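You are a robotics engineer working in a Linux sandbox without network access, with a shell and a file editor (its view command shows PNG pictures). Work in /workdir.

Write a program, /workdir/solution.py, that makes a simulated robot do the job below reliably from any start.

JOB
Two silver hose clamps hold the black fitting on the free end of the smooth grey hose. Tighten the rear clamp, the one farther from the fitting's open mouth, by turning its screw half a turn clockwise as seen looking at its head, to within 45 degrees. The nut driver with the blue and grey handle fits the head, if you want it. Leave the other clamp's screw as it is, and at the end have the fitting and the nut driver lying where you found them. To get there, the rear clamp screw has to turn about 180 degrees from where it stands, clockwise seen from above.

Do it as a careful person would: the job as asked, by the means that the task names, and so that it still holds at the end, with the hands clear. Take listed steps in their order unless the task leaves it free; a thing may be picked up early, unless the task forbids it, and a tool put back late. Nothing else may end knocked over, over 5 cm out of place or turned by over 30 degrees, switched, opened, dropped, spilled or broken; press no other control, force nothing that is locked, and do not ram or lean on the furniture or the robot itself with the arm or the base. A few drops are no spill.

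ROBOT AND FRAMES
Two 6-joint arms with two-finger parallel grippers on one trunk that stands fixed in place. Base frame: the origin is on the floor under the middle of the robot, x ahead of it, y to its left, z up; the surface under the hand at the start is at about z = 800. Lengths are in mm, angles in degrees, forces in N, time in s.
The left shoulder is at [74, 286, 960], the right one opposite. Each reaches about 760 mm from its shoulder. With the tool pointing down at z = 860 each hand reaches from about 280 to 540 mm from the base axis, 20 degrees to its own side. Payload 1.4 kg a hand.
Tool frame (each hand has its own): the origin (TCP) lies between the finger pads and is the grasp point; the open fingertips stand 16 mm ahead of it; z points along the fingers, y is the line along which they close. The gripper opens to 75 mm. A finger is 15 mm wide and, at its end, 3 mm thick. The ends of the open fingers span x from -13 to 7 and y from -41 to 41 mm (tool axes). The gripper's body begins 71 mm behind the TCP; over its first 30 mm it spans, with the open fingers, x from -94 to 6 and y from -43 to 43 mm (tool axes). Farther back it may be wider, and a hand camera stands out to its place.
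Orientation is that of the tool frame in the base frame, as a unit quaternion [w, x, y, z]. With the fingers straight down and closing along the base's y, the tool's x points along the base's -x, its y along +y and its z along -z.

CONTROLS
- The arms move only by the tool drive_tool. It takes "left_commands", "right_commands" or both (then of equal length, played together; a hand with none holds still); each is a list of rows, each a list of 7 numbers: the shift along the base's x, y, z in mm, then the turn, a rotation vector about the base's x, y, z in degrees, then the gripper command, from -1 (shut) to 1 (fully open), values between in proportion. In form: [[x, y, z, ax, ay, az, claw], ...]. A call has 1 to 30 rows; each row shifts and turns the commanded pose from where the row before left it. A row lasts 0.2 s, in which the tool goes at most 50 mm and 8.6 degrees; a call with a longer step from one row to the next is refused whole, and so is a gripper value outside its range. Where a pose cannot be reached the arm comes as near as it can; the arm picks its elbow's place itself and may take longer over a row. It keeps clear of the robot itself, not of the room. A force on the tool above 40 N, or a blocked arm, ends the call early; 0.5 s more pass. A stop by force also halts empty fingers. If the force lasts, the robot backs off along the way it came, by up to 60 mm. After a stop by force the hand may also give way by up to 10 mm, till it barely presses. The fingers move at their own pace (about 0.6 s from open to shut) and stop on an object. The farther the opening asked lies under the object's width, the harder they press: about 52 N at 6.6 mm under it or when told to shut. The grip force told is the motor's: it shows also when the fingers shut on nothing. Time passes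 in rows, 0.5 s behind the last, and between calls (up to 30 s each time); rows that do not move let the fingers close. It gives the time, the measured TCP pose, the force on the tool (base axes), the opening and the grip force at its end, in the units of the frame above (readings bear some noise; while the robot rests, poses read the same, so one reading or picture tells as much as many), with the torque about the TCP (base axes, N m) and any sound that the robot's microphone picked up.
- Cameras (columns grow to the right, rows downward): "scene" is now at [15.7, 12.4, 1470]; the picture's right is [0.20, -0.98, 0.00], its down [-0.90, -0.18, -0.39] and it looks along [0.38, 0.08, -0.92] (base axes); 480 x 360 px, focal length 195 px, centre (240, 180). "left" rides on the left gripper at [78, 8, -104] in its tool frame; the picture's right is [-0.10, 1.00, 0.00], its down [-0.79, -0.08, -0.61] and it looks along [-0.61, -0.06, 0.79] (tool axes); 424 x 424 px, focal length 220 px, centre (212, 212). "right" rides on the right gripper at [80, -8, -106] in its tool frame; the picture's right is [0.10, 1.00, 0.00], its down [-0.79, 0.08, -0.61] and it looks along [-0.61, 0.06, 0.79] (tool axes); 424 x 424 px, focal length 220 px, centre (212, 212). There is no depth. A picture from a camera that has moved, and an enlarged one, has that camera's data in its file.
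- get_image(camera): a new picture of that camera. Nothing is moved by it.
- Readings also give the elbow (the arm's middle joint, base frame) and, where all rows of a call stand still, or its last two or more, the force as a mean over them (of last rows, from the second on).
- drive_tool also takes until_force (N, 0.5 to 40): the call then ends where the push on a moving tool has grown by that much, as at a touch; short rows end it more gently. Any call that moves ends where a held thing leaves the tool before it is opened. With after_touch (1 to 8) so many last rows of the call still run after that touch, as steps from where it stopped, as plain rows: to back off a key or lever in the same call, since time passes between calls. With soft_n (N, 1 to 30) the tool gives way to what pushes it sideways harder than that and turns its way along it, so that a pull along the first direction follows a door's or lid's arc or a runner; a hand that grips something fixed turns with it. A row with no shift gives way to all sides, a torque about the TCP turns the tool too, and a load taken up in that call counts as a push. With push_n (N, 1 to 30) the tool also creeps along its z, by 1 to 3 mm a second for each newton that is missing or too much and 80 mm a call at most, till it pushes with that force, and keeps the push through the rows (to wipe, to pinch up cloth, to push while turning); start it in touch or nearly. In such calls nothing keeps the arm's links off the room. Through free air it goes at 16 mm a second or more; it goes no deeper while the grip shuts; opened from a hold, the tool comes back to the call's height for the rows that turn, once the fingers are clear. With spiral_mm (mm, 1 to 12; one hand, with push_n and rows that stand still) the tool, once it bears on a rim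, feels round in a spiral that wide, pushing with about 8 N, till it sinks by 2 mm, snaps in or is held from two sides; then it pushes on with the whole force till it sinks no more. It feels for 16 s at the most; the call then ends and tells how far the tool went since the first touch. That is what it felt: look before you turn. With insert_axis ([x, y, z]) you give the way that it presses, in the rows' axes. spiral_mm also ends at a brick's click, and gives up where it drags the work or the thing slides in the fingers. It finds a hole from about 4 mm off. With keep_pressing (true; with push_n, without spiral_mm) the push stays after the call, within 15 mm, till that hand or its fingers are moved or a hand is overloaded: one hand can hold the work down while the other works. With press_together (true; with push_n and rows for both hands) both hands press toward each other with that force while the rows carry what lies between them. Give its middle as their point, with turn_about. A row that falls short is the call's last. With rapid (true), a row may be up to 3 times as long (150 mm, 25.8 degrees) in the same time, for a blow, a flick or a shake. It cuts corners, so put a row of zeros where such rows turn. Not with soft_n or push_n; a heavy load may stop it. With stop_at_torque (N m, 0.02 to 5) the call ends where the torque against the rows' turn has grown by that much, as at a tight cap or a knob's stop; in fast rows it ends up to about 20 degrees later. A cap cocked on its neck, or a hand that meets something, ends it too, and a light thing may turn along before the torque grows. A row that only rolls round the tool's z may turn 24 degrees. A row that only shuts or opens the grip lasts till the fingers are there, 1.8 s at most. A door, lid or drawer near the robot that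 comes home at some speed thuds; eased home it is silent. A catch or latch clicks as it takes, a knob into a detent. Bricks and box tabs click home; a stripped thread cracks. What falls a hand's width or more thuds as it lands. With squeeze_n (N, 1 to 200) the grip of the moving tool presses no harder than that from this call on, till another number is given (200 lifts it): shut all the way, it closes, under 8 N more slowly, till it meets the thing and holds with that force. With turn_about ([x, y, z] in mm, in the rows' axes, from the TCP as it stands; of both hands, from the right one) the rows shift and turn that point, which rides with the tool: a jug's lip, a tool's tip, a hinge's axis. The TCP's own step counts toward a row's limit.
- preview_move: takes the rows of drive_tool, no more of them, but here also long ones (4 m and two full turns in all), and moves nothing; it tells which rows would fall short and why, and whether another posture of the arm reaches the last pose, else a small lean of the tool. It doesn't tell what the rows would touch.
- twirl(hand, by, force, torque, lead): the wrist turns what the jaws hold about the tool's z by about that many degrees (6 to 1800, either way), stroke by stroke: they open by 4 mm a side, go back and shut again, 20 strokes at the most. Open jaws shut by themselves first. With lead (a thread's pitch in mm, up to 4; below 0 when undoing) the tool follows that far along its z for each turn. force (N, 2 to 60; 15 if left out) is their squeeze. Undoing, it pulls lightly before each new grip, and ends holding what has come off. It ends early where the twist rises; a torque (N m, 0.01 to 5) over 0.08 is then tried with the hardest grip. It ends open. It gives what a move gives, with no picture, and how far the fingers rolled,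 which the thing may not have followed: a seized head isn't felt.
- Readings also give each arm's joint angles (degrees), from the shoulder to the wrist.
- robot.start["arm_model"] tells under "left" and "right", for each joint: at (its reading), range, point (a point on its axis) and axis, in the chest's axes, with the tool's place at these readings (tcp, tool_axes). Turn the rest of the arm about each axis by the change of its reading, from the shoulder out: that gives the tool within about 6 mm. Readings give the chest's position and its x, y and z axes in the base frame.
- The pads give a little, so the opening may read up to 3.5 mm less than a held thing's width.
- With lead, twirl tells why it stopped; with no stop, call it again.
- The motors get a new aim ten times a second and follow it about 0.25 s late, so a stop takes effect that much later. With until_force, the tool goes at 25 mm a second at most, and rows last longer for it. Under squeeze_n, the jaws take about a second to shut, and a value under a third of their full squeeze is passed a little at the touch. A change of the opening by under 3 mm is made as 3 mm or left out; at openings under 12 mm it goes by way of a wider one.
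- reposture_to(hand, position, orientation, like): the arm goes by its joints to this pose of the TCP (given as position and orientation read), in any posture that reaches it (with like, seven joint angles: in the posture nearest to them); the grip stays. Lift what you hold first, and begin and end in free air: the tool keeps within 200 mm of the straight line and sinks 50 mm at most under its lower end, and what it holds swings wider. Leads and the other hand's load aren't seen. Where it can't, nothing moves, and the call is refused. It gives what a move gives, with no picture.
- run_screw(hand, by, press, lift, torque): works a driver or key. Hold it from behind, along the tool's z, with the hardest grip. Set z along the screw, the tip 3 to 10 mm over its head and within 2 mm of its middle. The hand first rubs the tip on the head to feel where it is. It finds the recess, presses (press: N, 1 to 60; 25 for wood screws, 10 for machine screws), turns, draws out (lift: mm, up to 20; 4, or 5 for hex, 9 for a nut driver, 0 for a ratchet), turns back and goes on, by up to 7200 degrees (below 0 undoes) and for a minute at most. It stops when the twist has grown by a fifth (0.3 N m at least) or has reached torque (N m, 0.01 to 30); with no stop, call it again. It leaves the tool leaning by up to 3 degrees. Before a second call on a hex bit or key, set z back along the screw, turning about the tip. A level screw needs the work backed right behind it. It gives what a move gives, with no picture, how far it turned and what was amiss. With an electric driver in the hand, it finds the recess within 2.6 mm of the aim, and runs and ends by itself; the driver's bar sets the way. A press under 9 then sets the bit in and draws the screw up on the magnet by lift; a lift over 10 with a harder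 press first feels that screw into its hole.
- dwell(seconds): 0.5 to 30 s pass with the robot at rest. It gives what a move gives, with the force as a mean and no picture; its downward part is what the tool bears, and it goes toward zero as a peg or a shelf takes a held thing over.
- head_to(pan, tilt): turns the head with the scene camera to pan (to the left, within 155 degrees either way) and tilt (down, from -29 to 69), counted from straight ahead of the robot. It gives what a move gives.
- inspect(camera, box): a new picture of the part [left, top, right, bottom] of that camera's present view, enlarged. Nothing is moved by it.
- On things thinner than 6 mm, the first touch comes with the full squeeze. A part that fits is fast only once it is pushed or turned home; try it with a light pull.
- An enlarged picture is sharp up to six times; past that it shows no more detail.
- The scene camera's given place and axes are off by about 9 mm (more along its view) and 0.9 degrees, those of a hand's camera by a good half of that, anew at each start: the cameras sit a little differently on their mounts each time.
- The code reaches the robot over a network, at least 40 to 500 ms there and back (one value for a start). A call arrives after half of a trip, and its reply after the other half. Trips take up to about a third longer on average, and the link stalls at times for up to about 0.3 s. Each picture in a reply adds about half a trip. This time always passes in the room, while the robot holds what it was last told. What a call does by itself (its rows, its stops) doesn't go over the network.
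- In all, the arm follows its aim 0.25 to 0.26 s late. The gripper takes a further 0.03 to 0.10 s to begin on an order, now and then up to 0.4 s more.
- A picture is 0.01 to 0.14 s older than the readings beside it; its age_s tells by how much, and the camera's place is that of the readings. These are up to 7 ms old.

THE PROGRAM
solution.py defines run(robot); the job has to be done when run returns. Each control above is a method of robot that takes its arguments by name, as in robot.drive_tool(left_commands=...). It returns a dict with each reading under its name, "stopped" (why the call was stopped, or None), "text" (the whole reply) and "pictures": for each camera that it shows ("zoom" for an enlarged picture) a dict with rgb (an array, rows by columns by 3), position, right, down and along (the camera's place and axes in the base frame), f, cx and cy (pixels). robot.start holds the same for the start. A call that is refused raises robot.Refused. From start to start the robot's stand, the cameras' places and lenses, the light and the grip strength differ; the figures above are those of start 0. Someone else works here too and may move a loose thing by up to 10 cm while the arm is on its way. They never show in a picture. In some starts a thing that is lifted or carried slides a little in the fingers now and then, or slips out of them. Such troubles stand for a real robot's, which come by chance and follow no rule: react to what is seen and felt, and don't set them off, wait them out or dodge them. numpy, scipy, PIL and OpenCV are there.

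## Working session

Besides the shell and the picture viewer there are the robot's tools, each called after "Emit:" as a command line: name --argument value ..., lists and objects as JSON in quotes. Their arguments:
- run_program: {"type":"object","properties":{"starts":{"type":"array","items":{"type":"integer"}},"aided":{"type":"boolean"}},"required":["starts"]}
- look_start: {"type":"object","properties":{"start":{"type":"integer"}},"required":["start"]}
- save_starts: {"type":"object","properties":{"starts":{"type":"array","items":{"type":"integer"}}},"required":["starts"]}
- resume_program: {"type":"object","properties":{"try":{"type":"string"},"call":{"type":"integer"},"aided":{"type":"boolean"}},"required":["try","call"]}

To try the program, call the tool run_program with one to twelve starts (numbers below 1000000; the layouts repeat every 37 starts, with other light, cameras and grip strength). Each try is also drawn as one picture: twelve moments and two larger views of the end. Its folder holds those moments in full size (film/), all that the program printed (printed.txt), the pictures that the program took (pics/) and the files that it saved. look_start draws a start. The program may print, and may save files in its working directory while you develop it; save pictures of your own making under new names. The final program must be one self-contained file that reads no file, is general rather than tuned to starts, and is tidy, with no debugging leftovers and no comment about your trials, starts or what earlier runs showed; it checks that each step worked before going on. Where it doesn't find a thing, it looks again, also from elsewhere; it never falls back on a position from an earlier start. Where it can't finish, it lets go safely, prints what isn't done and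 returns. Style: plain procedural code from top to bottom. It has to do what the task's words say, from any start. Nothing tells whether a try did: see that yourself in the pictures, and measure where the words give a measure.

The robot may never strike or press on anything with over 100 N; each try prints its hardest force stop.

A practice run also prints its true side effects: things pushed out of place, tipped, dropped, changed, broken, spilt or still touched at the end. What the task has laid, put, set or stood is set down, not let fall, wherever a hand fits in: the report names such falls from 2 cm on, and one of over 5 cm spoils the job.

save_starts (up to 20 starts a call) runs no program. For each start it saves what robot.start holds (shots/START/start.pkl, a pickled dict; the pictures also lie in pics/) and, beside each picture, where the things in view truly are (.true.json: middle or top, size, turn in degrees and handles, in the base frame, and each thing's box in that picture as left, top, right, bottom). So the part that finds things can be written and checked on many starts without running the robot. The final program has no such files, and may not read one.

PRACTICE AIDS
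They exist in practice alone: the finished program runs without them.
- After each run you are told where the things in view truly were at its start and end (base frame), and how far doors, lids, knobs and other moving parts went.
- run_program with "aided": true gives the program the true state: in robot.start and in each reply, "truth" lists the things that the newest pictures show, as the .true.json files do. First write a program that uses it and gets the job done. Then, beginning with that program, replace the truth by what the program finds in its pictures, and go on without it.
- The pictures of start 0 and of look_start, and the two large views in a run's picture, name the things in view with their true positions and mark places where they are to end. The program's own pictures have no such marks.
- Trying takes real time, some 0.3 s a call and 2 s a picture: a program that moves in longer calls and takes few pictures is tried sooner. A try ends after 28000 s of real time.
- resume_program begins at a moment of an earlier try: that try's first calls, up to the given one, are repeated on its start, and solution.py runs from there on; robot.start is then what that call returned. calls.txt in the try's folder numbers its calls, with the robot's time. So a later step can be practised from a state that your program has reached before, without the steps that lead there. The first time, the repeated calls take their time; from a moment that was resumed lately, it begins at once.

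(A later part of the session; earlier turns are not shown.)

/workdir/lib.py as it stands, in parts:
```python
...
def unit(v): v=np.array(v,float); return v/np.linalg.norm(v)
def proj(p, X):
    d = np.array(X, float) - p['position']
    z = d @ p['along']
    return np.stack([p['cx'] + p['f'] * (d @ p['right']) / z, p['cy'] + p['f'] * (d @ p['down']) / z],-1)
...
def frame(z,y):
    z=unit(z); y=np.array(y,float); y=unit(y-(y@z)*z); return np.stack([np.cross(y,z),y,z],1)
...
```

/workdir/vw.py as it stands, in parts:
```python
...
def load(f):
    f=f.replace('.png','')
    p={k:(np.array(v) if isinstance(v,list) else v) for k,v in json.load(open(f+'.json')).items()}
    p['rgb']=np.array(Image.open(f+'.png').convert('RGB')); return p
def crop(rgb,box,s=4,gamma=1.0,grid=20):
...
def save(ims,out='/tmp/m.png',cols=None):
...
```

View /tmp/m.png

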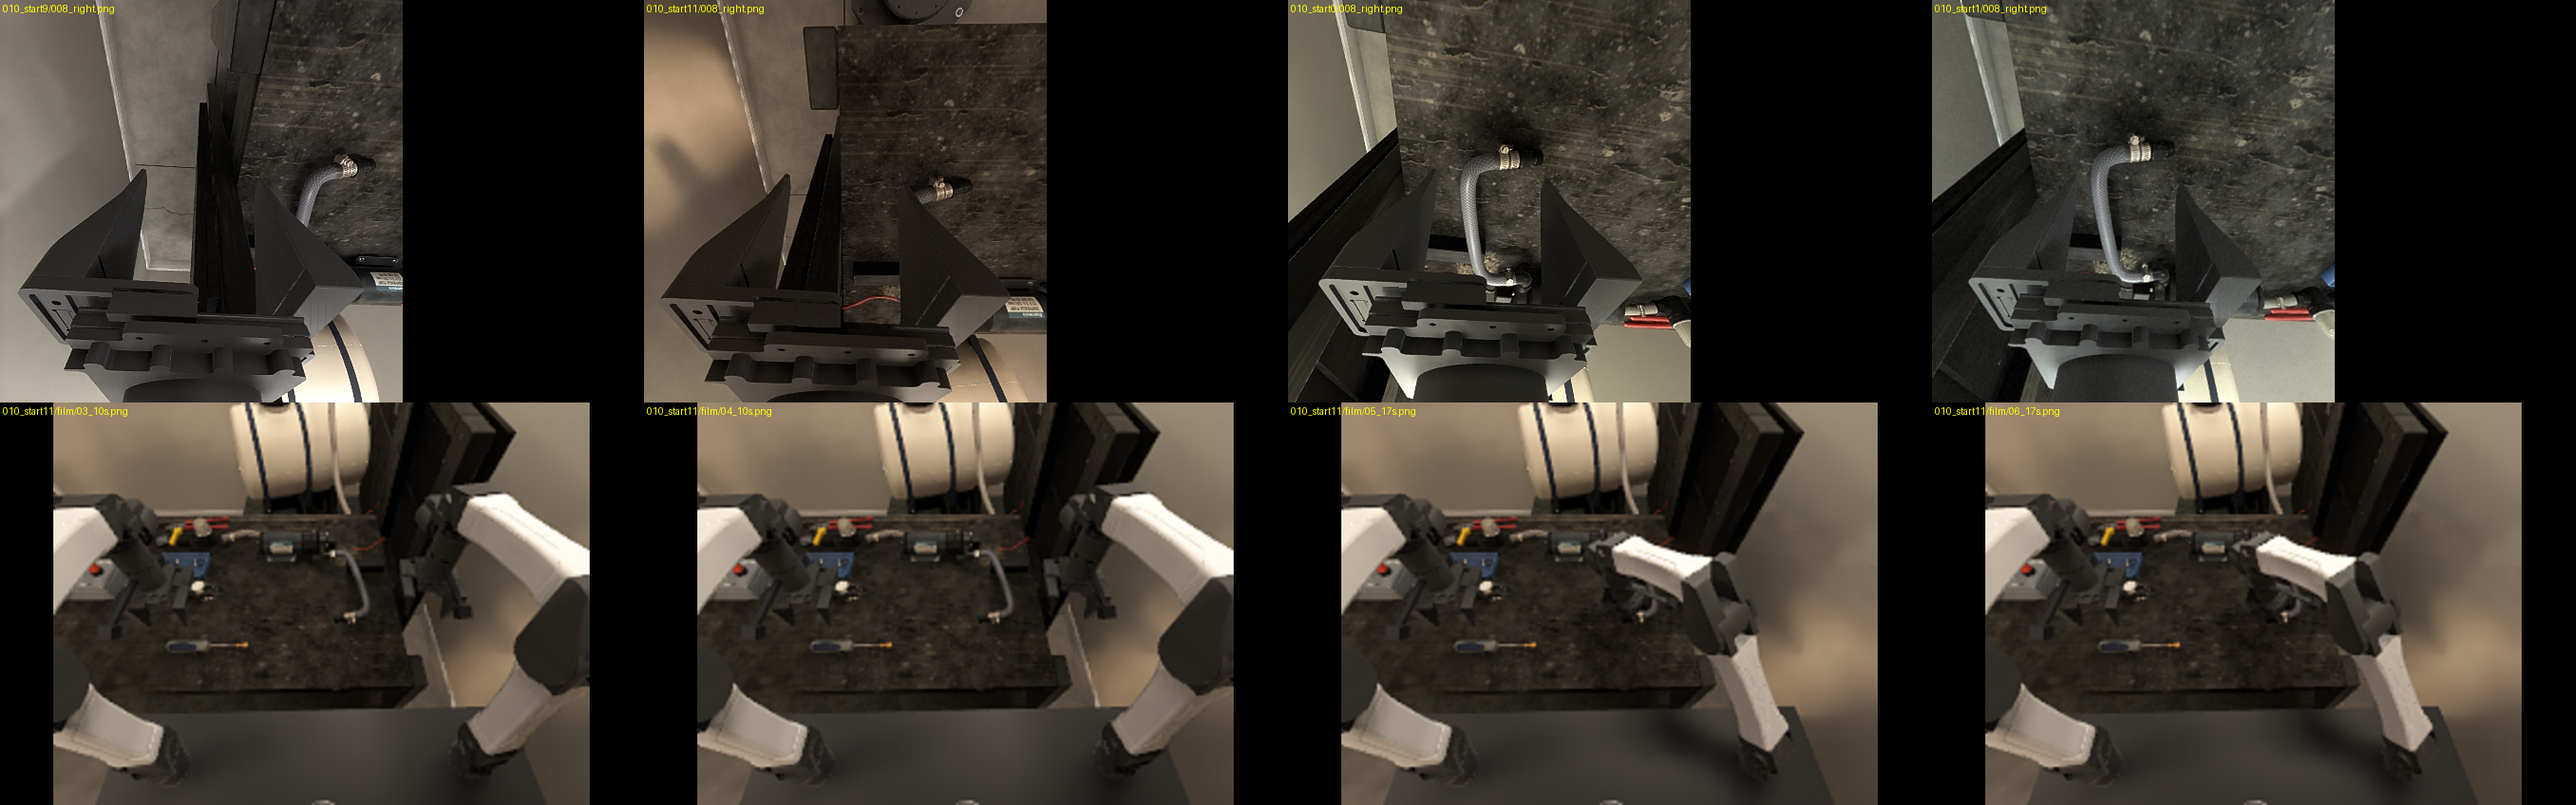

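```bash
cd /workdir; cat > ds.py <<'E'
import pickle,glob
def data(s,run='010'):
    return pickle.load(open(f'/workdir/runs/{run}_start{s}/data.pkl','rb'))
def pics(s,tag,run='010'):
    return [(p,r) for t,p,r in data(s,run)[1] if t==tag]
E
python3 -c "
from vw import *; from ds import *
ims=[]
for s in (0,1,2,4,5,6):
    ims+=[cv2.resize(pics(s,t)[0][0]['rgb'],(300,300),interpolation=cv2.INTER_AREA) for t in ('high3','near0','near-60','near-30','near30','fing')]
save(ims,cols=6)
"
```

```text
(no output)
```

View /tmp/m.png

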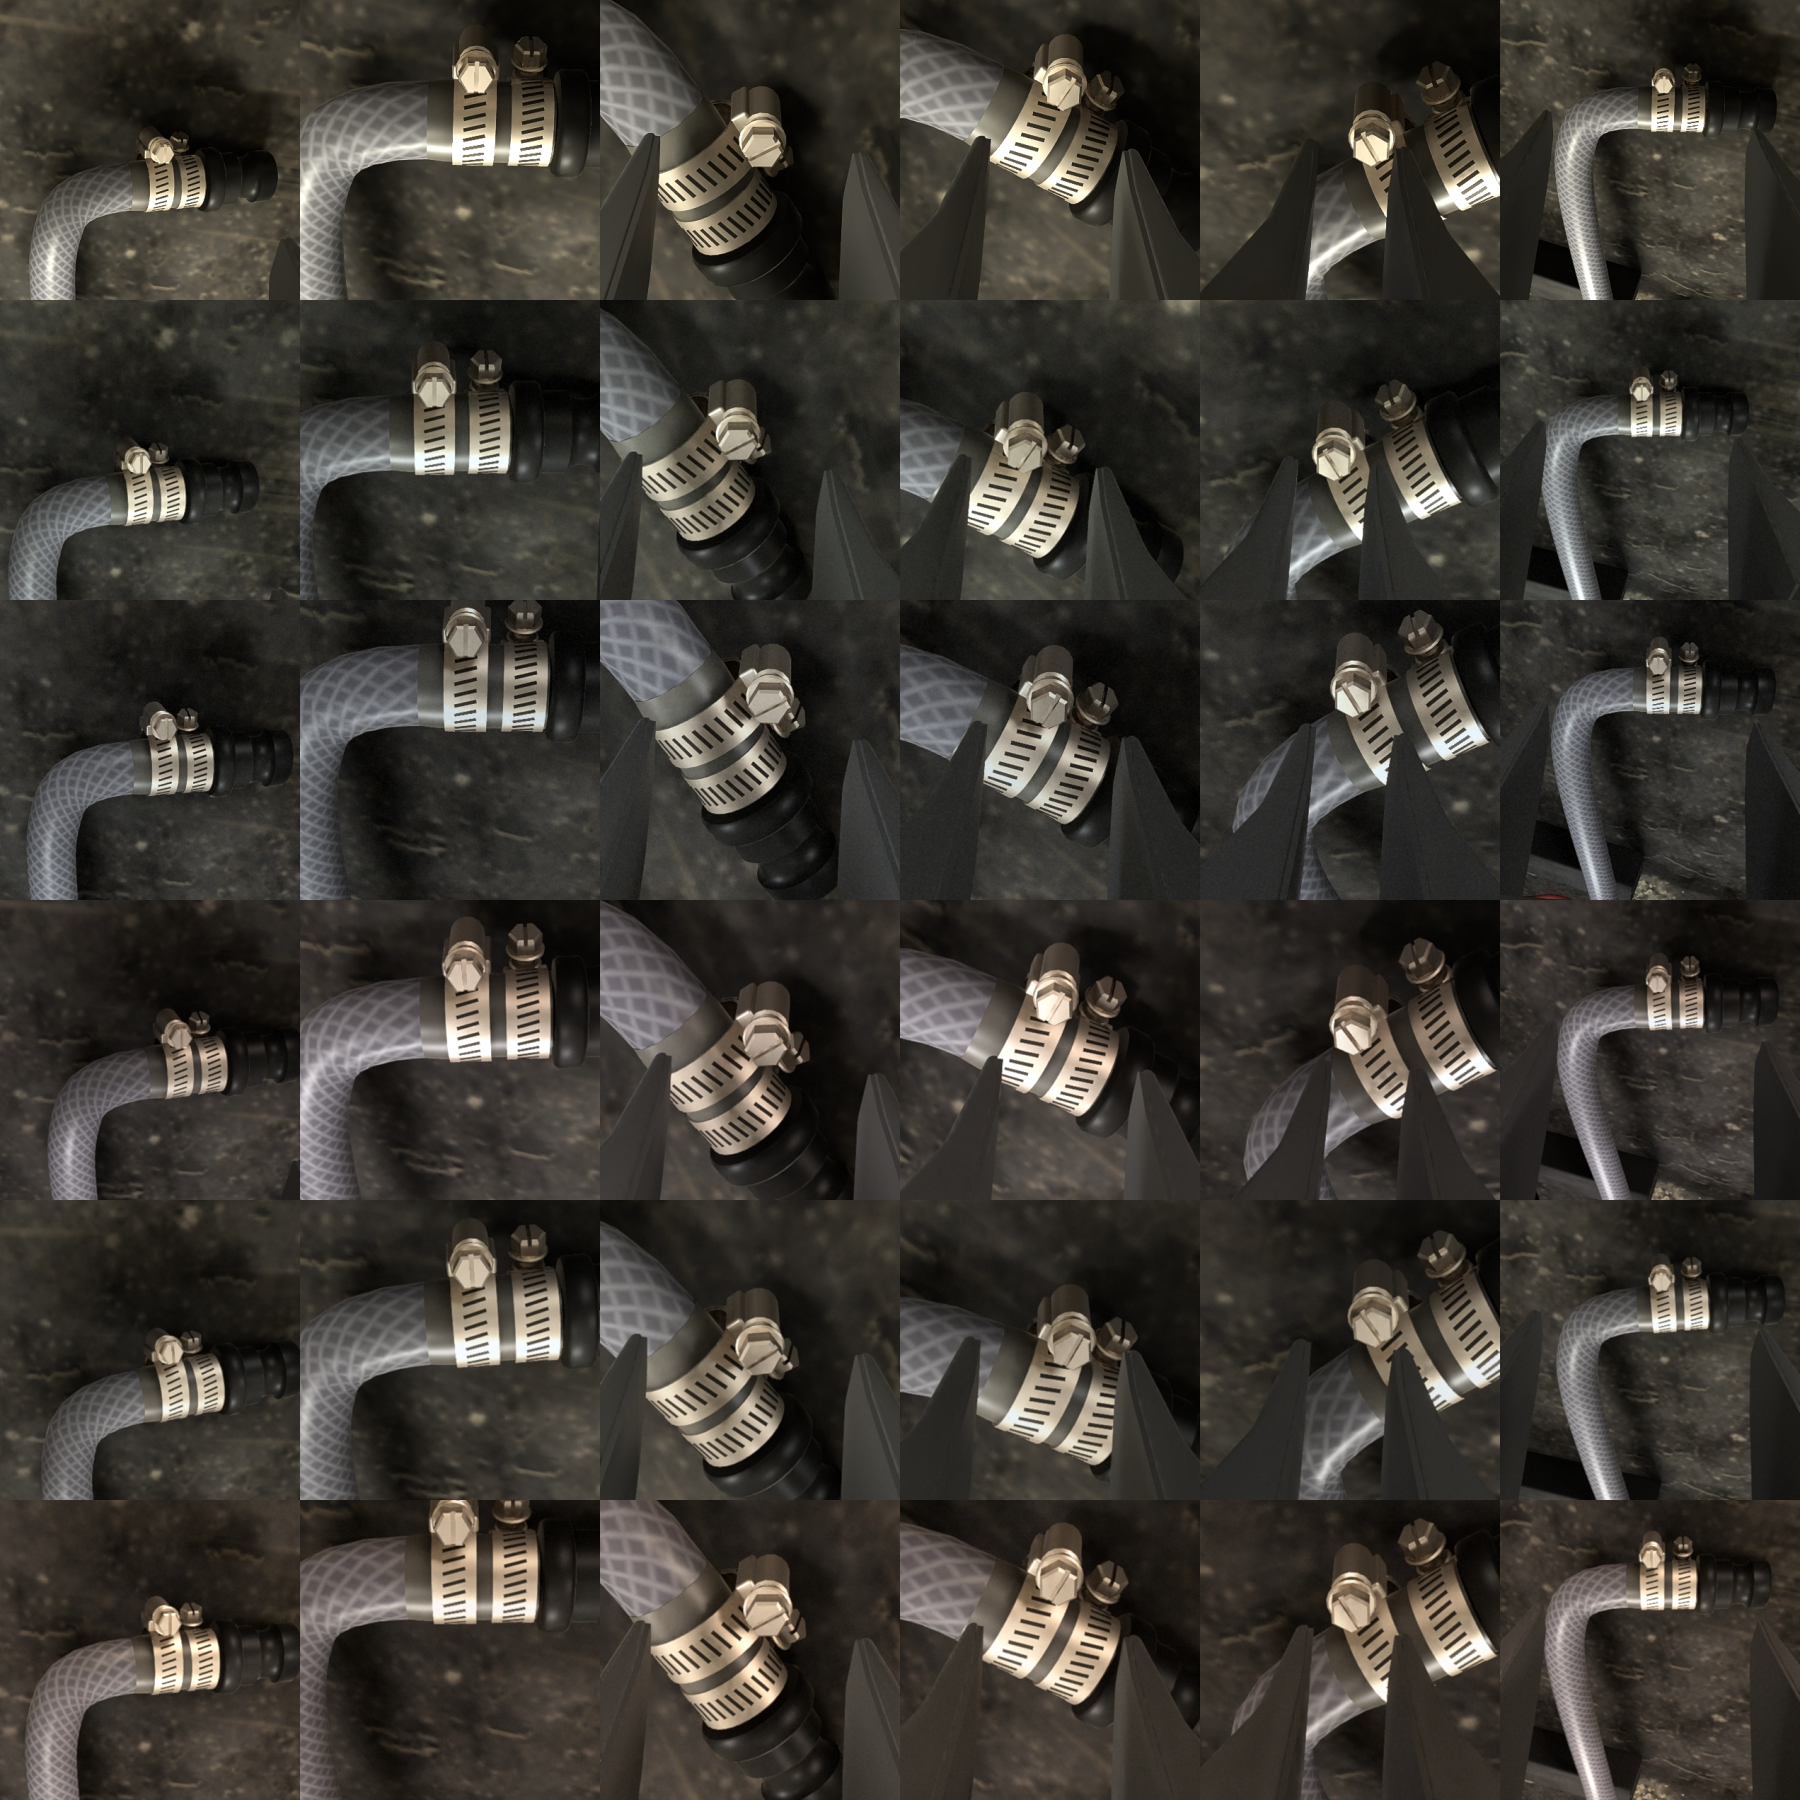

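```bash
cd /workdir; python3 -c "
from vw import *; from ds import *
def st(a): return np.clip(a.astype(float)*2.6,0,255).astype(np.uint8)
ims=[crop(st(pics(s,t)[0][0]['rgb']),(0,130,424,424),2,1,40) for s,t in ((2,'near-60'),(5,'near-30'),(2,'near60'),(4,'fing75'))]
save(ims,cols=2)
"
```

```text
(no output)
```

View /tmp/m.png

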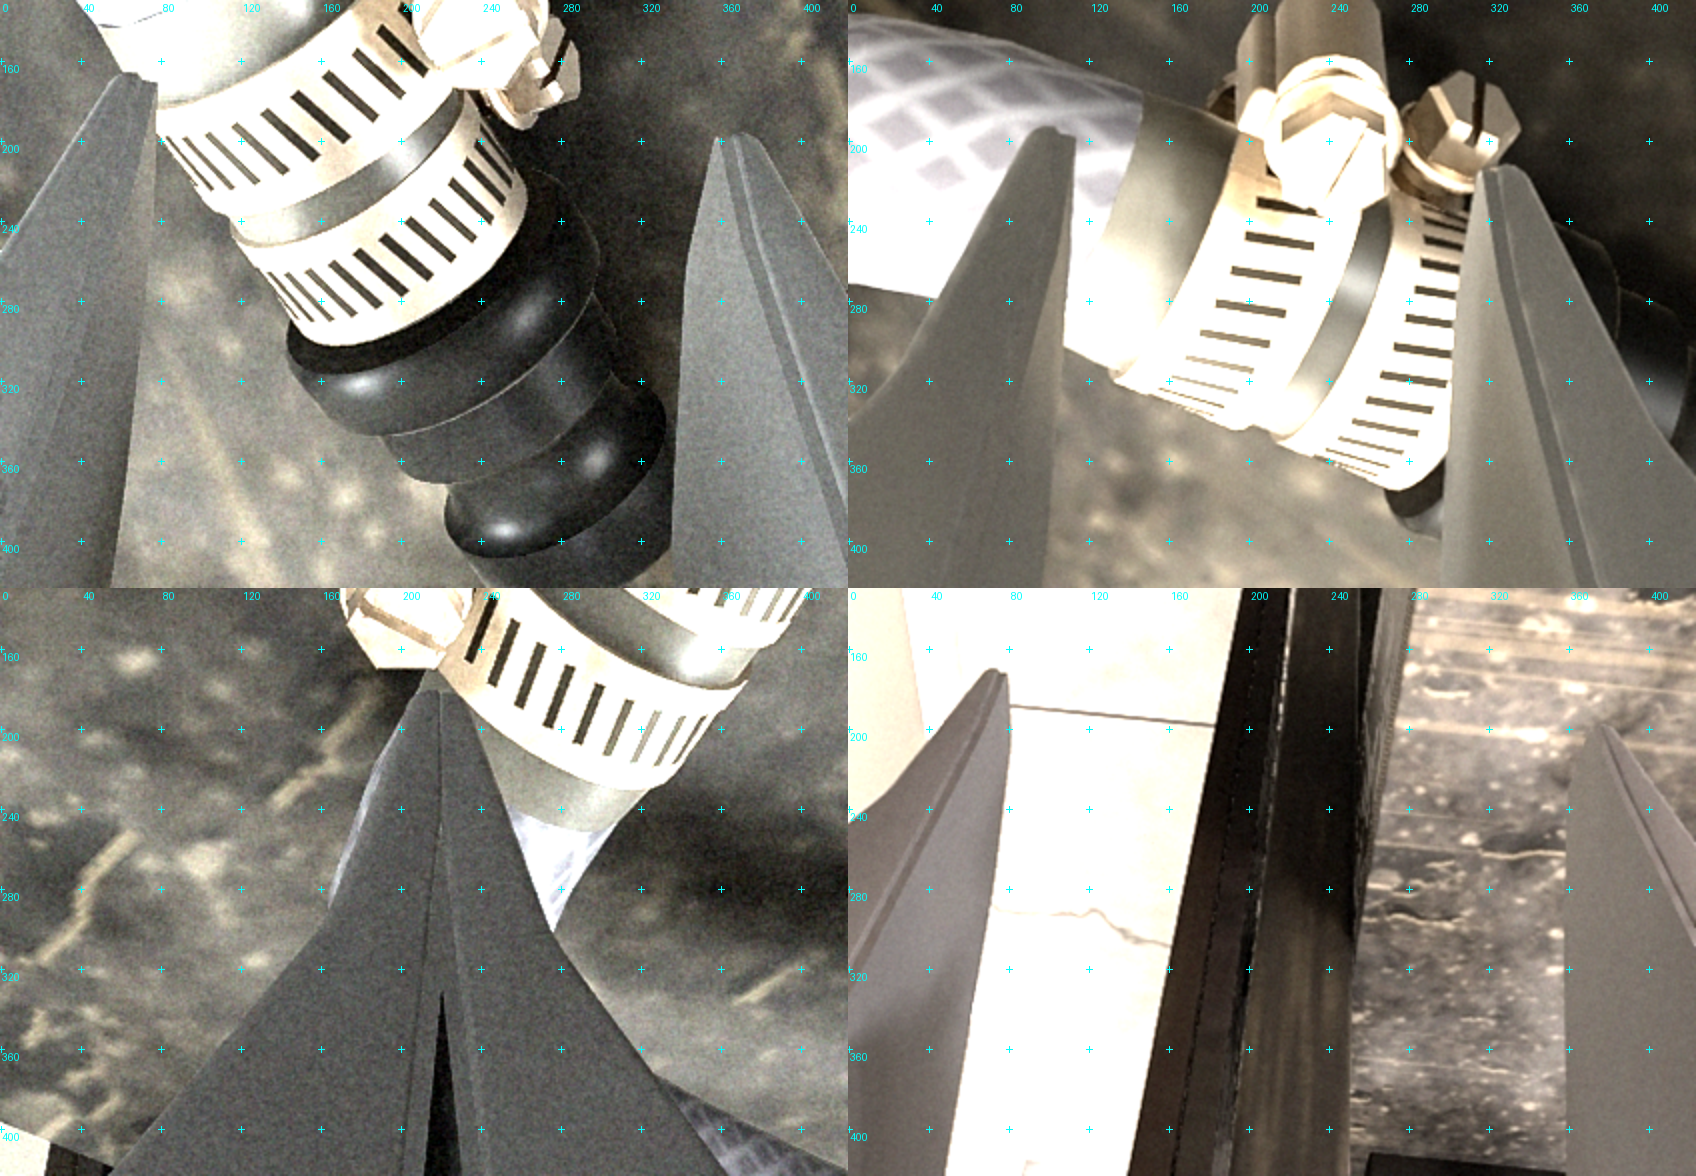

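```bash
cd /workdir; cat > mdl.py <<'E'
import numpy as np, cv2
from lib import *
from scipy.optimize import least_squares
from scipy.ndimage import map_coordinates
PAR=dict(Rb=13.,cx=-18.,cz=15.,w=10.5,yf=15.5,y0=0.,pitch=13.,ph_r=0.,ph_f=0.,sl=2.8,slant=3.5,sw=4.,rt=4.1,rh=4.6,ch=.6,hh=4.5,rf=5.1,kw=1.15,kd=1.6,spin=0.)
def clamp_model(q):
    """points, tangents, normals, polarity, part"""
    out=[]
    def band(th,y):
        th=np.radians(th); th,y=np.broadcast_arrays(th,y)
        n=np.stack([-np.sin(th),0*th,-np.cos(th)],-1)
        return n*q['Rb']+np.stack([q['cx']+0*th,y,q['cz']+0*th],-1),n
    def add(A,B,n,pol,part):
        A=np.atleast_2d(A);B=np.atleast_2d(B)
        out.append(np.c_[(A+B)/2,(B-A)/np.linalg.norm(B-A,axis=1)[:,None],np.broadcast_to(n,A.shape),np.full(len(A),pol),np.full(len(A),part)])
    th=np.arange(-60,130,5.)
    for yc,ph in ((q['y0'],q['ph_r']),(q['yf'],q['ph_f'])):
        for s in (-1,1):
            A,n=band(th-s,yc+s*q['w']/2);B,_=band(th+s,yc+s*q['w']/2); add(A,B,n,1,0)
        k=ph+q['pitch']*np.arange(-4,10)
        for s in (-1,1):
            for f in (-.6,0,.6):
                a,b=f-.1*s,f+.1*s
                A,n=band(k+s*q['sw']/2-a*q['slant'],yc+a*q['sl']);B,_=band(k+s*q['sw']/2-b*q['slant'],yc+b*q['sl']); add(A,B,n,1,1)
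            A,n=band(k+s*.5-s*q['slant'],yc+s*q['sl']);B,_=band(k-s*.5-s*q['slant'],yc+s*q['sl']); add(A,B,n,1,2)
    ring=lambda r,a,z: np.stack([r*np.cos(np.radians(a)),r*np.sin(np.radians(a)),z+0*a],-1)
    up=np.array([0,0,-1.])
    a=q['spin']+30+60*np.arange(6.)
    side=ring(1,a+30,0)
    for f in (.18,.28,.72,.82):
        for r,z,n,part in ((q['rt'],0,up,3),(q['rh'],q['ch'],(side+up)/2**.5,4),(q['rh'],q['hh'],side,5)):
            A,B=ring(r,a,z),ring(r,a+60,z); add(A+(B-A)*(f-.01),A+(B-A)*(f+.01),n,0,part)
    for f in (.3,.7):
        z=q['ch']+f*(q['hh']-q['ch']); add(ring(q['rh'],a,z-.1),ring(q['rh'],a,z+.1),ring(1,a,0),0,6)
    a=np.arange(0,360,10.); add(ring(q['rf'],a-1,q['hh']),ring(q['rf'],a+1,q['hh']),ring(1,a,0)*.8+up*.6,0,7)
    d=ring(1,np.array(q['spin']),0); e=ring(1,np.array(q['spin']+90),0); t=np.linspace(-3,3,9)[:,None]
    for s in (-1,1): add(d*(t-.1)+e*s*q['kw']/2,d*(t+.1)+e*s*q['kw']/2,up,0,8)
    M=np.vstack(out); return M[:,:3],M[:,3:6],M[:,6:9],M[:,9],M[:,10].astype(int)
def visible(pic,R,t,M):
    P,T,N,pol,part=M
    c=(pic['position']-t)@R; v=c-P; v/=np.linalg.norm(v,axis=1)[:,None]
    ok=(v*N).sum(1)>.3
    for z in (0.5,2.5,4.5,7,10,14,18):
        s=(z-P[:,2])/v[:,2]; h=P[:,:2]+s[:,None]*v[:,:2]
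        ok&=~((part<3)&(s>0)&(np.hypot(*h.T)<5.6))
    uv=proj(pic,P@R.T+t); H,W=pic['rgb'].shape[:2]
    return ok&(uv>3).all(1)&(uv[:,0]<W-4)&(uv[:,1]<H-4)
def image_edges(pic,P,T):
    uv=proj(pic,P); d=proj(pic,P+.1*T)-uv; d/=np.linalg.norm(d,axis=1)[:,None]+1e-9
    return uv,np.stack([-d[:,1],d[:,0]],1)
def draw(pic,P,T,pol=None,s=2,box=None,gain=1):
    im=np.clip(cv2.resize(pic['rgb'],None,fx=s,fy=s,interpolation=cv2.INTER_CUBIC)*float(gain),0,255).astype(np.uint8)
    uv,n=image_edges(pic,P,T)
    for i,(u,m) in enumerate(zip(uv,n)):
        c=(u+.0)*s-.5; d=np.array([m[1],-m[0]])*3
        cv2.line(im,tuple(((c-d)*16).astype(int)),tuple(((c+d)*16).astype(int)),(0,255,0),1,cv2.LINE_AA,4)
        if pol is not None and pol[i]: cv2.circle(im,tuple(((c+m*4*pol[i])*16).astype(int)),12,(255,0,0),-1,cv2.LINE_AA,4)
    if box: im=im[box[1]*s:box[3]*s,box[0]*s:box[2]*s]
    return im
E
cat > t1.py <<'E'
from mdl import *; from vw import *; from tri import ray
d='runs/005_start3/pics/'
R=frame([0.1,-0.23,-0.97],[0.07,1,0]); M=clamp_model(PAR); ims=[]
for n,u,dist in (('015',(166.5,151),165),('021',(199.5,231),270)):
    p=load(d+n+'_zoom'); t=p['position']+ray(p,u)*dist
    v=visible(p,R,t,M); ims.append(draw(p,M[0][v]@R.T+t,M[1][v]@R.T,M[3][v],box=(60,0,424,330)))
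save(ims)
E
python3 t1.py
```

```text
(no output)
```

View /tmp/m.png

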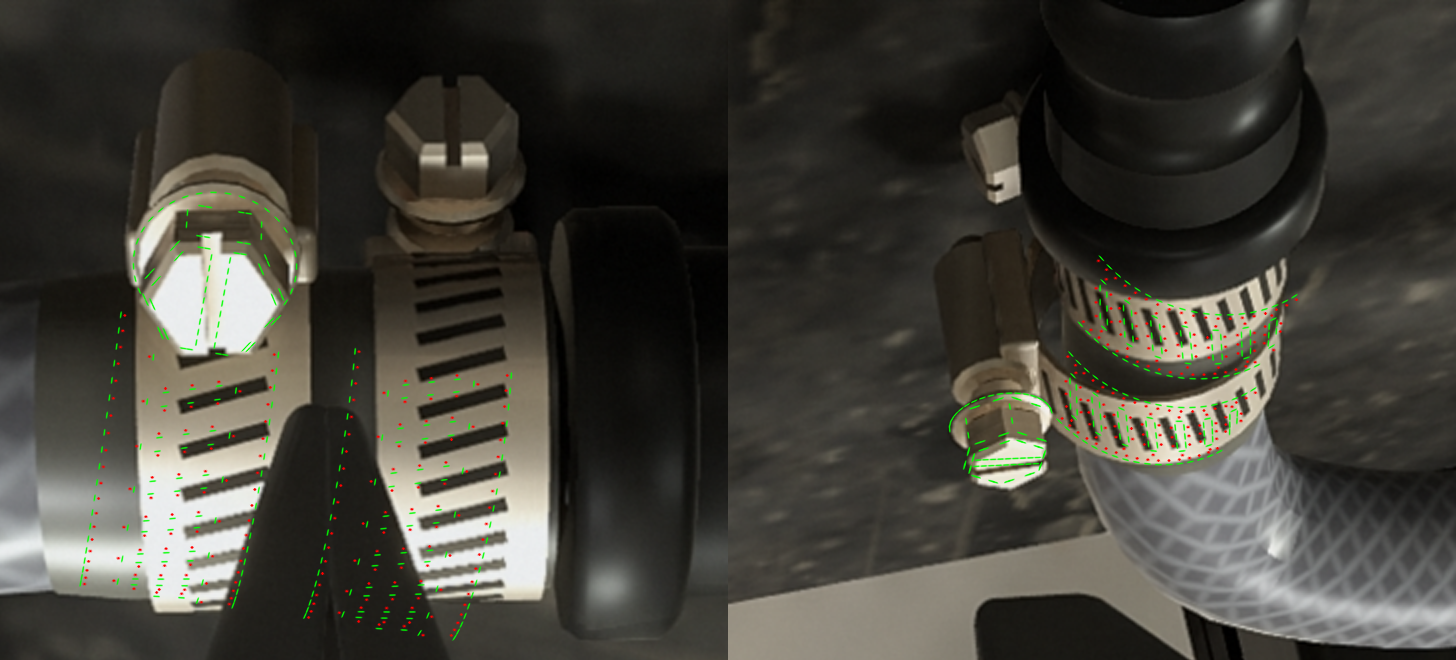

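```bash
cd /workdir; cat >> mdl.py <<'E'
def grads(pic,sigma=1.0):
    key=('g',sigma)
    if key not in pic:
        g=cv2.GaussianBlur(np.sqrt(pic['rgb'].astype(np.float32).mean(2)+4),(0,0),sigma)
        pic[key]=(cv2.Sobel(g,cv2.CV_32F,1,0,scale=1/8),cv2.Sobel(g,cv2.CV_32F,0,1,scale=1/8))
    return pic[key]
def sample(im,uv):
    uv=(uv-.5).astype(np.float32)
    return cv2.remap(im,uv[...,0].reshape(len(uv),-1),uv[...,1].reshape(len(uv),-1),cv2.INTER_LINEAR).reshape(uv.shape[:-1])
def match(pic,P,T,pol,reach,sigma=1.0,along=(-1.5,0,1.5)):
    uv,n=image_edges(pic,P,T); gx,gy=grads(pic,sigma)
    s=np.arange(-reach,reach+.01,.5); d=np.stack([n[:,1],-n[:,0]],1)
    r=0
    for a in along:
        Q=(uv+a*d)[:,None]+s[None,:,None]*n[:,None]
        r=r+(sample(gx,Q)*n[:,:1]+sample(gy,Q)*n[:,1:])/len(along)
    r=np.where(pol[:,None]==0,np.abs(r),r*pol[:,None])
    peak=np.zeros(r.shape,bool); peak[:,1:-1]=(r[:,1:-1]>=r[:,:-2])&(r[:,1:-1]>r[:,2:])
    k=np.argmax(np.where(peak,np.sqrt(np.clip(r,0,None))*np.exp(-.5*(s/reach)**2),0),1); k=np.clip(k,1,len(s)-2); i=np.arange(len(k))
    a,b,c=r[i,k-1],r[i,k],r[i,k+1]
    off=s[k]+.25*np.clip((a-c)/np.minimum(a-2*b+c,-1e-6),-1,1)
    return uv+off[:,None]*n,n,np.where(peak[i,k],b,0),off
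def moved(R,t,x): return R@Rot.from_rotvec(x[:3]/20).as_matrix(),t+x[3:6]
def icp(pic,R,t,M,parts,reaches=(8,6,4,3,2,2)):
    for reach in reaches:
        v=visible(pic,R,t,M)&np.isin(M[4],parts); P,T=M[0][v],M[1][v]
        g,n,w,off=match(pic,P@R.T+t,T@R.T,M[3][v],reach)
        w=np.sqrt(np.clip(w/.3,0,1))
        def res(x):
            R2,t2=moved(R,t,x); return np.r_[w*((proj(pic,P@R2.T+t2)-g)*n).sum(1),x*.1]
        R,t=moved(R,t,least_squares(res,np.zeros(6),loss='cauchy',f_scale=reach/3,max_nfev=8).x)
    return R,t,np.mean((np.abs(off)<1)&(w>.4))
E
cat > t1.py <<'E'
from mdl import *; from vw import *; from tri import ray
d='runs/005_start3/pics/'
R0=frame([0.1,-0.23,-0.97],[-0.08,1,0]); M=clamp_model(PAR); ims=[];un=[]
for n,u,dist in (('005',(192,207),202),('015',(166.5,151),165),('021',(199.5,231),270)):
    p=load(d+n+'_zoom'); t=p['position']+ray(p,u)*dist
    R,t,q=icp(p,R0,t,M,(0,3,7),(12,8,6,4,3,2,2)); print(R.T.ravel(),t,q)
    v=visible(p,R,t,M)&(M[4]!=1)&(M[4]!=2); ims.append(draw(p,M[0][v]@R.T+t,M[1][v]@R.T,M[3][v],box=(110,40,400,360)))
    th,y=np.meshgrid(np.radians(np.arange(-80,80,.5)),np.arange(-7,23,.2),indexing='ij'); q=PAR
    X=np.stack([q['cx']-q['Rb']*np.sin(th),y,q['cz']-q['Rb']*np.cos(th)],-1)
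    uv=proj(p,X@R.T+t); un.append(crop(np.stack([sample(p['rgb'][...,c].copy(),uv) for c in range(3)],-1),(0,0,150,320),2,1,20))
save([np.hstack(ims[1:]+un)])
E
python3 t1.py
```

```text
[-1.  -0.1 -0.  -0.1  1.  -0.3  0.1 -0.2 -1. ] [ 411.3 -104.5  842.4] 0.5111111111111111
[-1.  -0.1 -0.  -0.1  1.  -0.3  0.1 -0.2 -1. ] [ 413.7 -106.1  841.7] 0.5161290322580645
[-1.  -0.1 -0.1 -0.   0.9 -0.3  0.1 -0.3 -0.9] [ 411.9 -113.3  847.6] 0.5581395348837209
```

View /tmp/m.png

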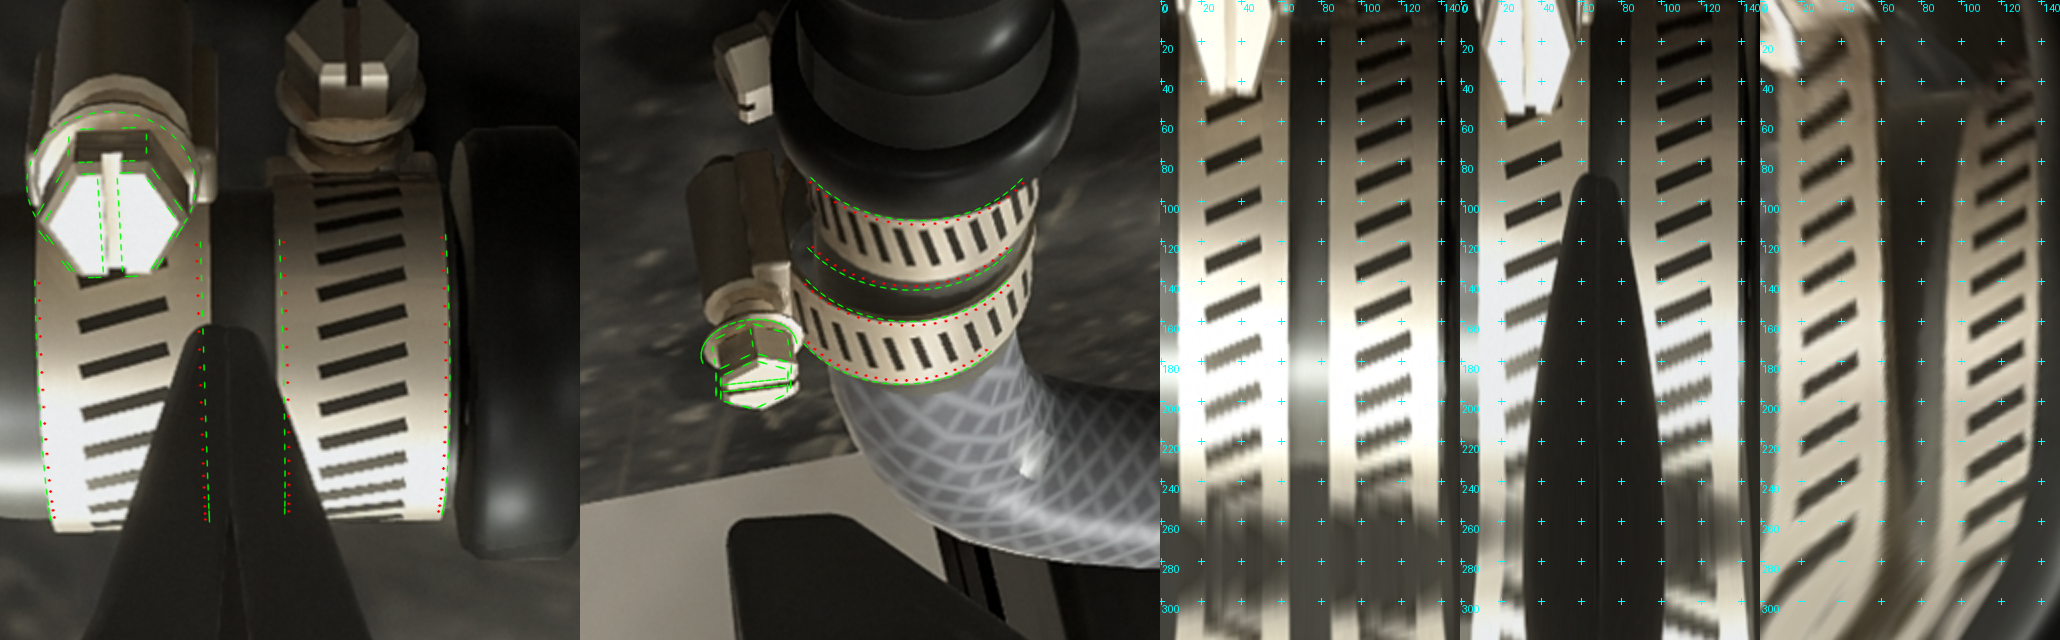

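```bash
cd /workdir; python3 - <<'E'
s=open('mdl.py').read()
a=s.index('PAR=dict'); b=s.index("    ring=lambda")
s=s[:a]+'''PAR=dict(Rr=13.5,xr=-18.,zr=15.,yr=0.2,pr=12.2,hr=-4.5,Rf=12.5,xf=-18.,zf=15.,yf=15.4,pf=11.,hf=-5.5,w=11.,sl=2.85,slant=.6,sw=.9,rt=4.1,rh=4.6,ch=.6,hh=4.2,rf=5.1,kw=1.15,spin=0.)
def clamp_model(q):
    """points, tangents, normals, polarity, part"""
    out=[]
    def add(A,B,n,pol,part):
        A=np.atleast_2d(A);B=np.atleast_2d(B)
        out.append(np.c_[(A+B)/2,(B-A)/np.linalg.norm(B-A,axis=1)[:,None],np.broadcast_to(n,A.shape),np.full(len(A),pol),np.full(len(A),part)])
    th=np.arange(-70,100,5.)
    for c in 'rf':
        def band(th,y):
            th=np.radians(th); th,y=np.broadcast_arrays(th,y)
            n=np.stack([-np.sin(th),0*th,-np.cos(th)],-1)
            return n*q['R'+c]+np.stack([q['x'+c]+0*th,y+q['y'+c],q['z'+c]+0*th],-1),n
        for s in (-1,1):
            A,n=band(th-s,s*q['w']/2);B,_=band(th+s,s*q['w']/2); add(A,B,n,1,0)
        k=q['h'+c]+q['p'+c]*np.arange(-5,8); deg=57.3/q['R'+c]
        for s in (-1,1):
            for f in (-.6,0,.6):
                a,b=f-.1*s,f+.1*s
                A,n=band(k+deg*(s*q['sw']/2-a*q['slant']),a*q['sl']);B,_=band(k+deg*(s*q['sw']/2-b*q['slant']),b*q['sl']); add(A,B,n,1,1)
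            A,n=band(k+s*.5-s*deg*q['slant'],s*q['sl']);B,_=band(k-s*.5-s*deg*q['slant'],s*q['sl']); add(A,B,n,1,2)
'''+s[b:]
s+='''
def shade_model():
    pts=[]
    for y,r,val in [(-22,12,.5),(-17,12,.5),(-9,12,.25),(-4,13.5,1),(0,13.5,.8),(4,13.5,1),(7.8,12,.2),(11.5,12.5,1),(15.4,12.5,.8),(19.3,12.5,1),(25,16,0),(30,16,0),(36,13,0),(44,12,0),(52,12,0)]:
        for th in np.radians([-40,-20,0,20,40]): pts.append([-18-r*np.sin(th),y,15-r*np.cos(th),val])
    for x in (-2,2):
        for y in (-2,2): pts+= [[x,y,0,1],[x,y,3,1]]
    for y in (-4,4,12,20): pts+=[[-40,y,10,.15],[-46,y,10,.15]]
    for x,y in ((0,-10),(6,-8),(12,0),(12,8),(-1,8),(14,-6)): pts.append([x,y,2,.15])
    pts=np.array(pts); return pts[:,:3],pts[:,3]
SP,SV=shade_model()
def coarse(pic,centres,rots,blur=1.2):
    scale=pic['f']/np.median((centres-pic['position'])@pic['along'])
    g=cv2.GaussianBlur(np.sqrt(pic['rgb'].astype(np.float32).mean(2)+4),(0,0),blur*scale)
    val=SV-SV.mean(); val/=np.linalg.norm(val); best=np.full(len(centres),-1.); arg=np.zeros(len(centres),int)
    for i,R in enumerate(rots):
        s=sample(g,proj(pic,centres[:,None]+SP@R.T)); s=s-s.mean(1,keepdims=True)
        c=s@val/np.sqrt((s*s).sum(1)+len(val)*.5)
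        arg[c>best]=i; best=np.maximum(best,c)
    return best,arg
def rot(x=0,y=0,z=0): return Rot.from_rotvec([x,y,z],degrees=True).as_matrix()
def find_near(pic,R0,t0,M,span=24,parts=(0,1,2,3,4,5,7,8)):
    ray=unit(t0-pic['position']); e1=unit(np.cross(ray,pic['down'])); e2=np.cross(ray,e1)
    R,t=R0,t0
    for span,step,turn,dep in ((span,2,0,12),(3,1,8,8)):
        a=np.arange(-span,span+.1,step)
        C=np.array([t+u*e1+v*e2+w*ray for u in a for v in a for w in (-dep,0,dep)])
        rots=[R@rot(x,y,z) for x in {-turn,0,turn} for y in {-turn,0,turn} for z in (-8,0,8)]
        c,arg=coarse(pic,C,rots); k=c.argmax(); R,t=rots[arg[k]],C[k]
    R,t,_=icp(pic,R,t,M,(0,3,7),(12,8,5,3))
    res=[]
    for roll in (-12,-8,-4,0,4,8,12):
        res.append(icp(pic,R@rot(y=roll),t,M,parts,(4,3,2,2)))
    R,t,q=max(res,key=lambda r:r[2])
    return R,t,q,c[k]
'''
open('mdl.py','w').write(s)
E
cat > t2.py <<'E'
from mdl import *; from vw import *; from ds import *
import time
R0=frame([0.1,-0.23,-0.97],[-0.08,1,0]); M=clamp_model(PAR); ims=[]; out=[]
for s in range(9):
    t0=data(s)[0]; L=[]
    for tag in ('high3','near0','near-60','near-30','near30','near60'):
        p=pics(s,tag)[0][0]; T=time.time()
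        R,t,q,c=find_near(p,R0,t0,M); L.append('%.2f/%.2f'%(q,c)); out.append((s,tag,R,t,q))
        v=visible(p,R,t,M)
        if s==1: ims.append(draw(p,M[0][v]@R.T+t,M[1][v]@R.T,None,box=(80,20,400,340)))
    print(s,L,round(time.time()-T,1))
pickle.dump(out,open('poses.pkl','wb')); save(ims,cols=3)
E
python3 t2.py
```

```text
0 ['0.80/0.78', '0.74/0.77', '0.19/0.75', '0.70/0.77', '0.23/0.78', '0.39/0.84'] 0.3
1 ['0.80/0.87', '0.78/0.80', '0.24/0.76', '0.71/0.84', '0.41/0.76', '0.49/0.81'] 0.2
2 ['0.77/0.88', '0.69/0.80', '0.59/0.81', '0.48/0.86', '0.45/0.81', '0.42/0.85'] 0.2
3 ['0.76/0.85', '0.78/0.78', '0.20/0.74', '0.22/0.72', '0.48/0.81', '0.37/0.82'] 0.7
4 ['0.78/0.89', '0.72/0.81', '0.45/0.80', '0.72/0.86', '0.45/0.85', '0.34/0.86'] 0.2
5 ['0.75/0.90', '0.65/0.83', '0.35/0.79', '0.63/0.78', '0.38/0.84', '0.35/0.86'] 0.2
6 ['0.75/0.90', '0.70/0.81', '0.42/0.85', '0.67/0.89', '0.43/0.84', '0.37/0.86'] 0.2
7 ['0.72/0.89', '0.72/0.79', '0.58/0.84', '0.66/0.85', '0.46/0.83', '0.36/0.85'] 0.2
8 ['0.80/0.85', '0.76/0.80', '0.21/0.75', '0.24/0.73', '0.39/0.79', '0.38/0.81'] 0.2
```

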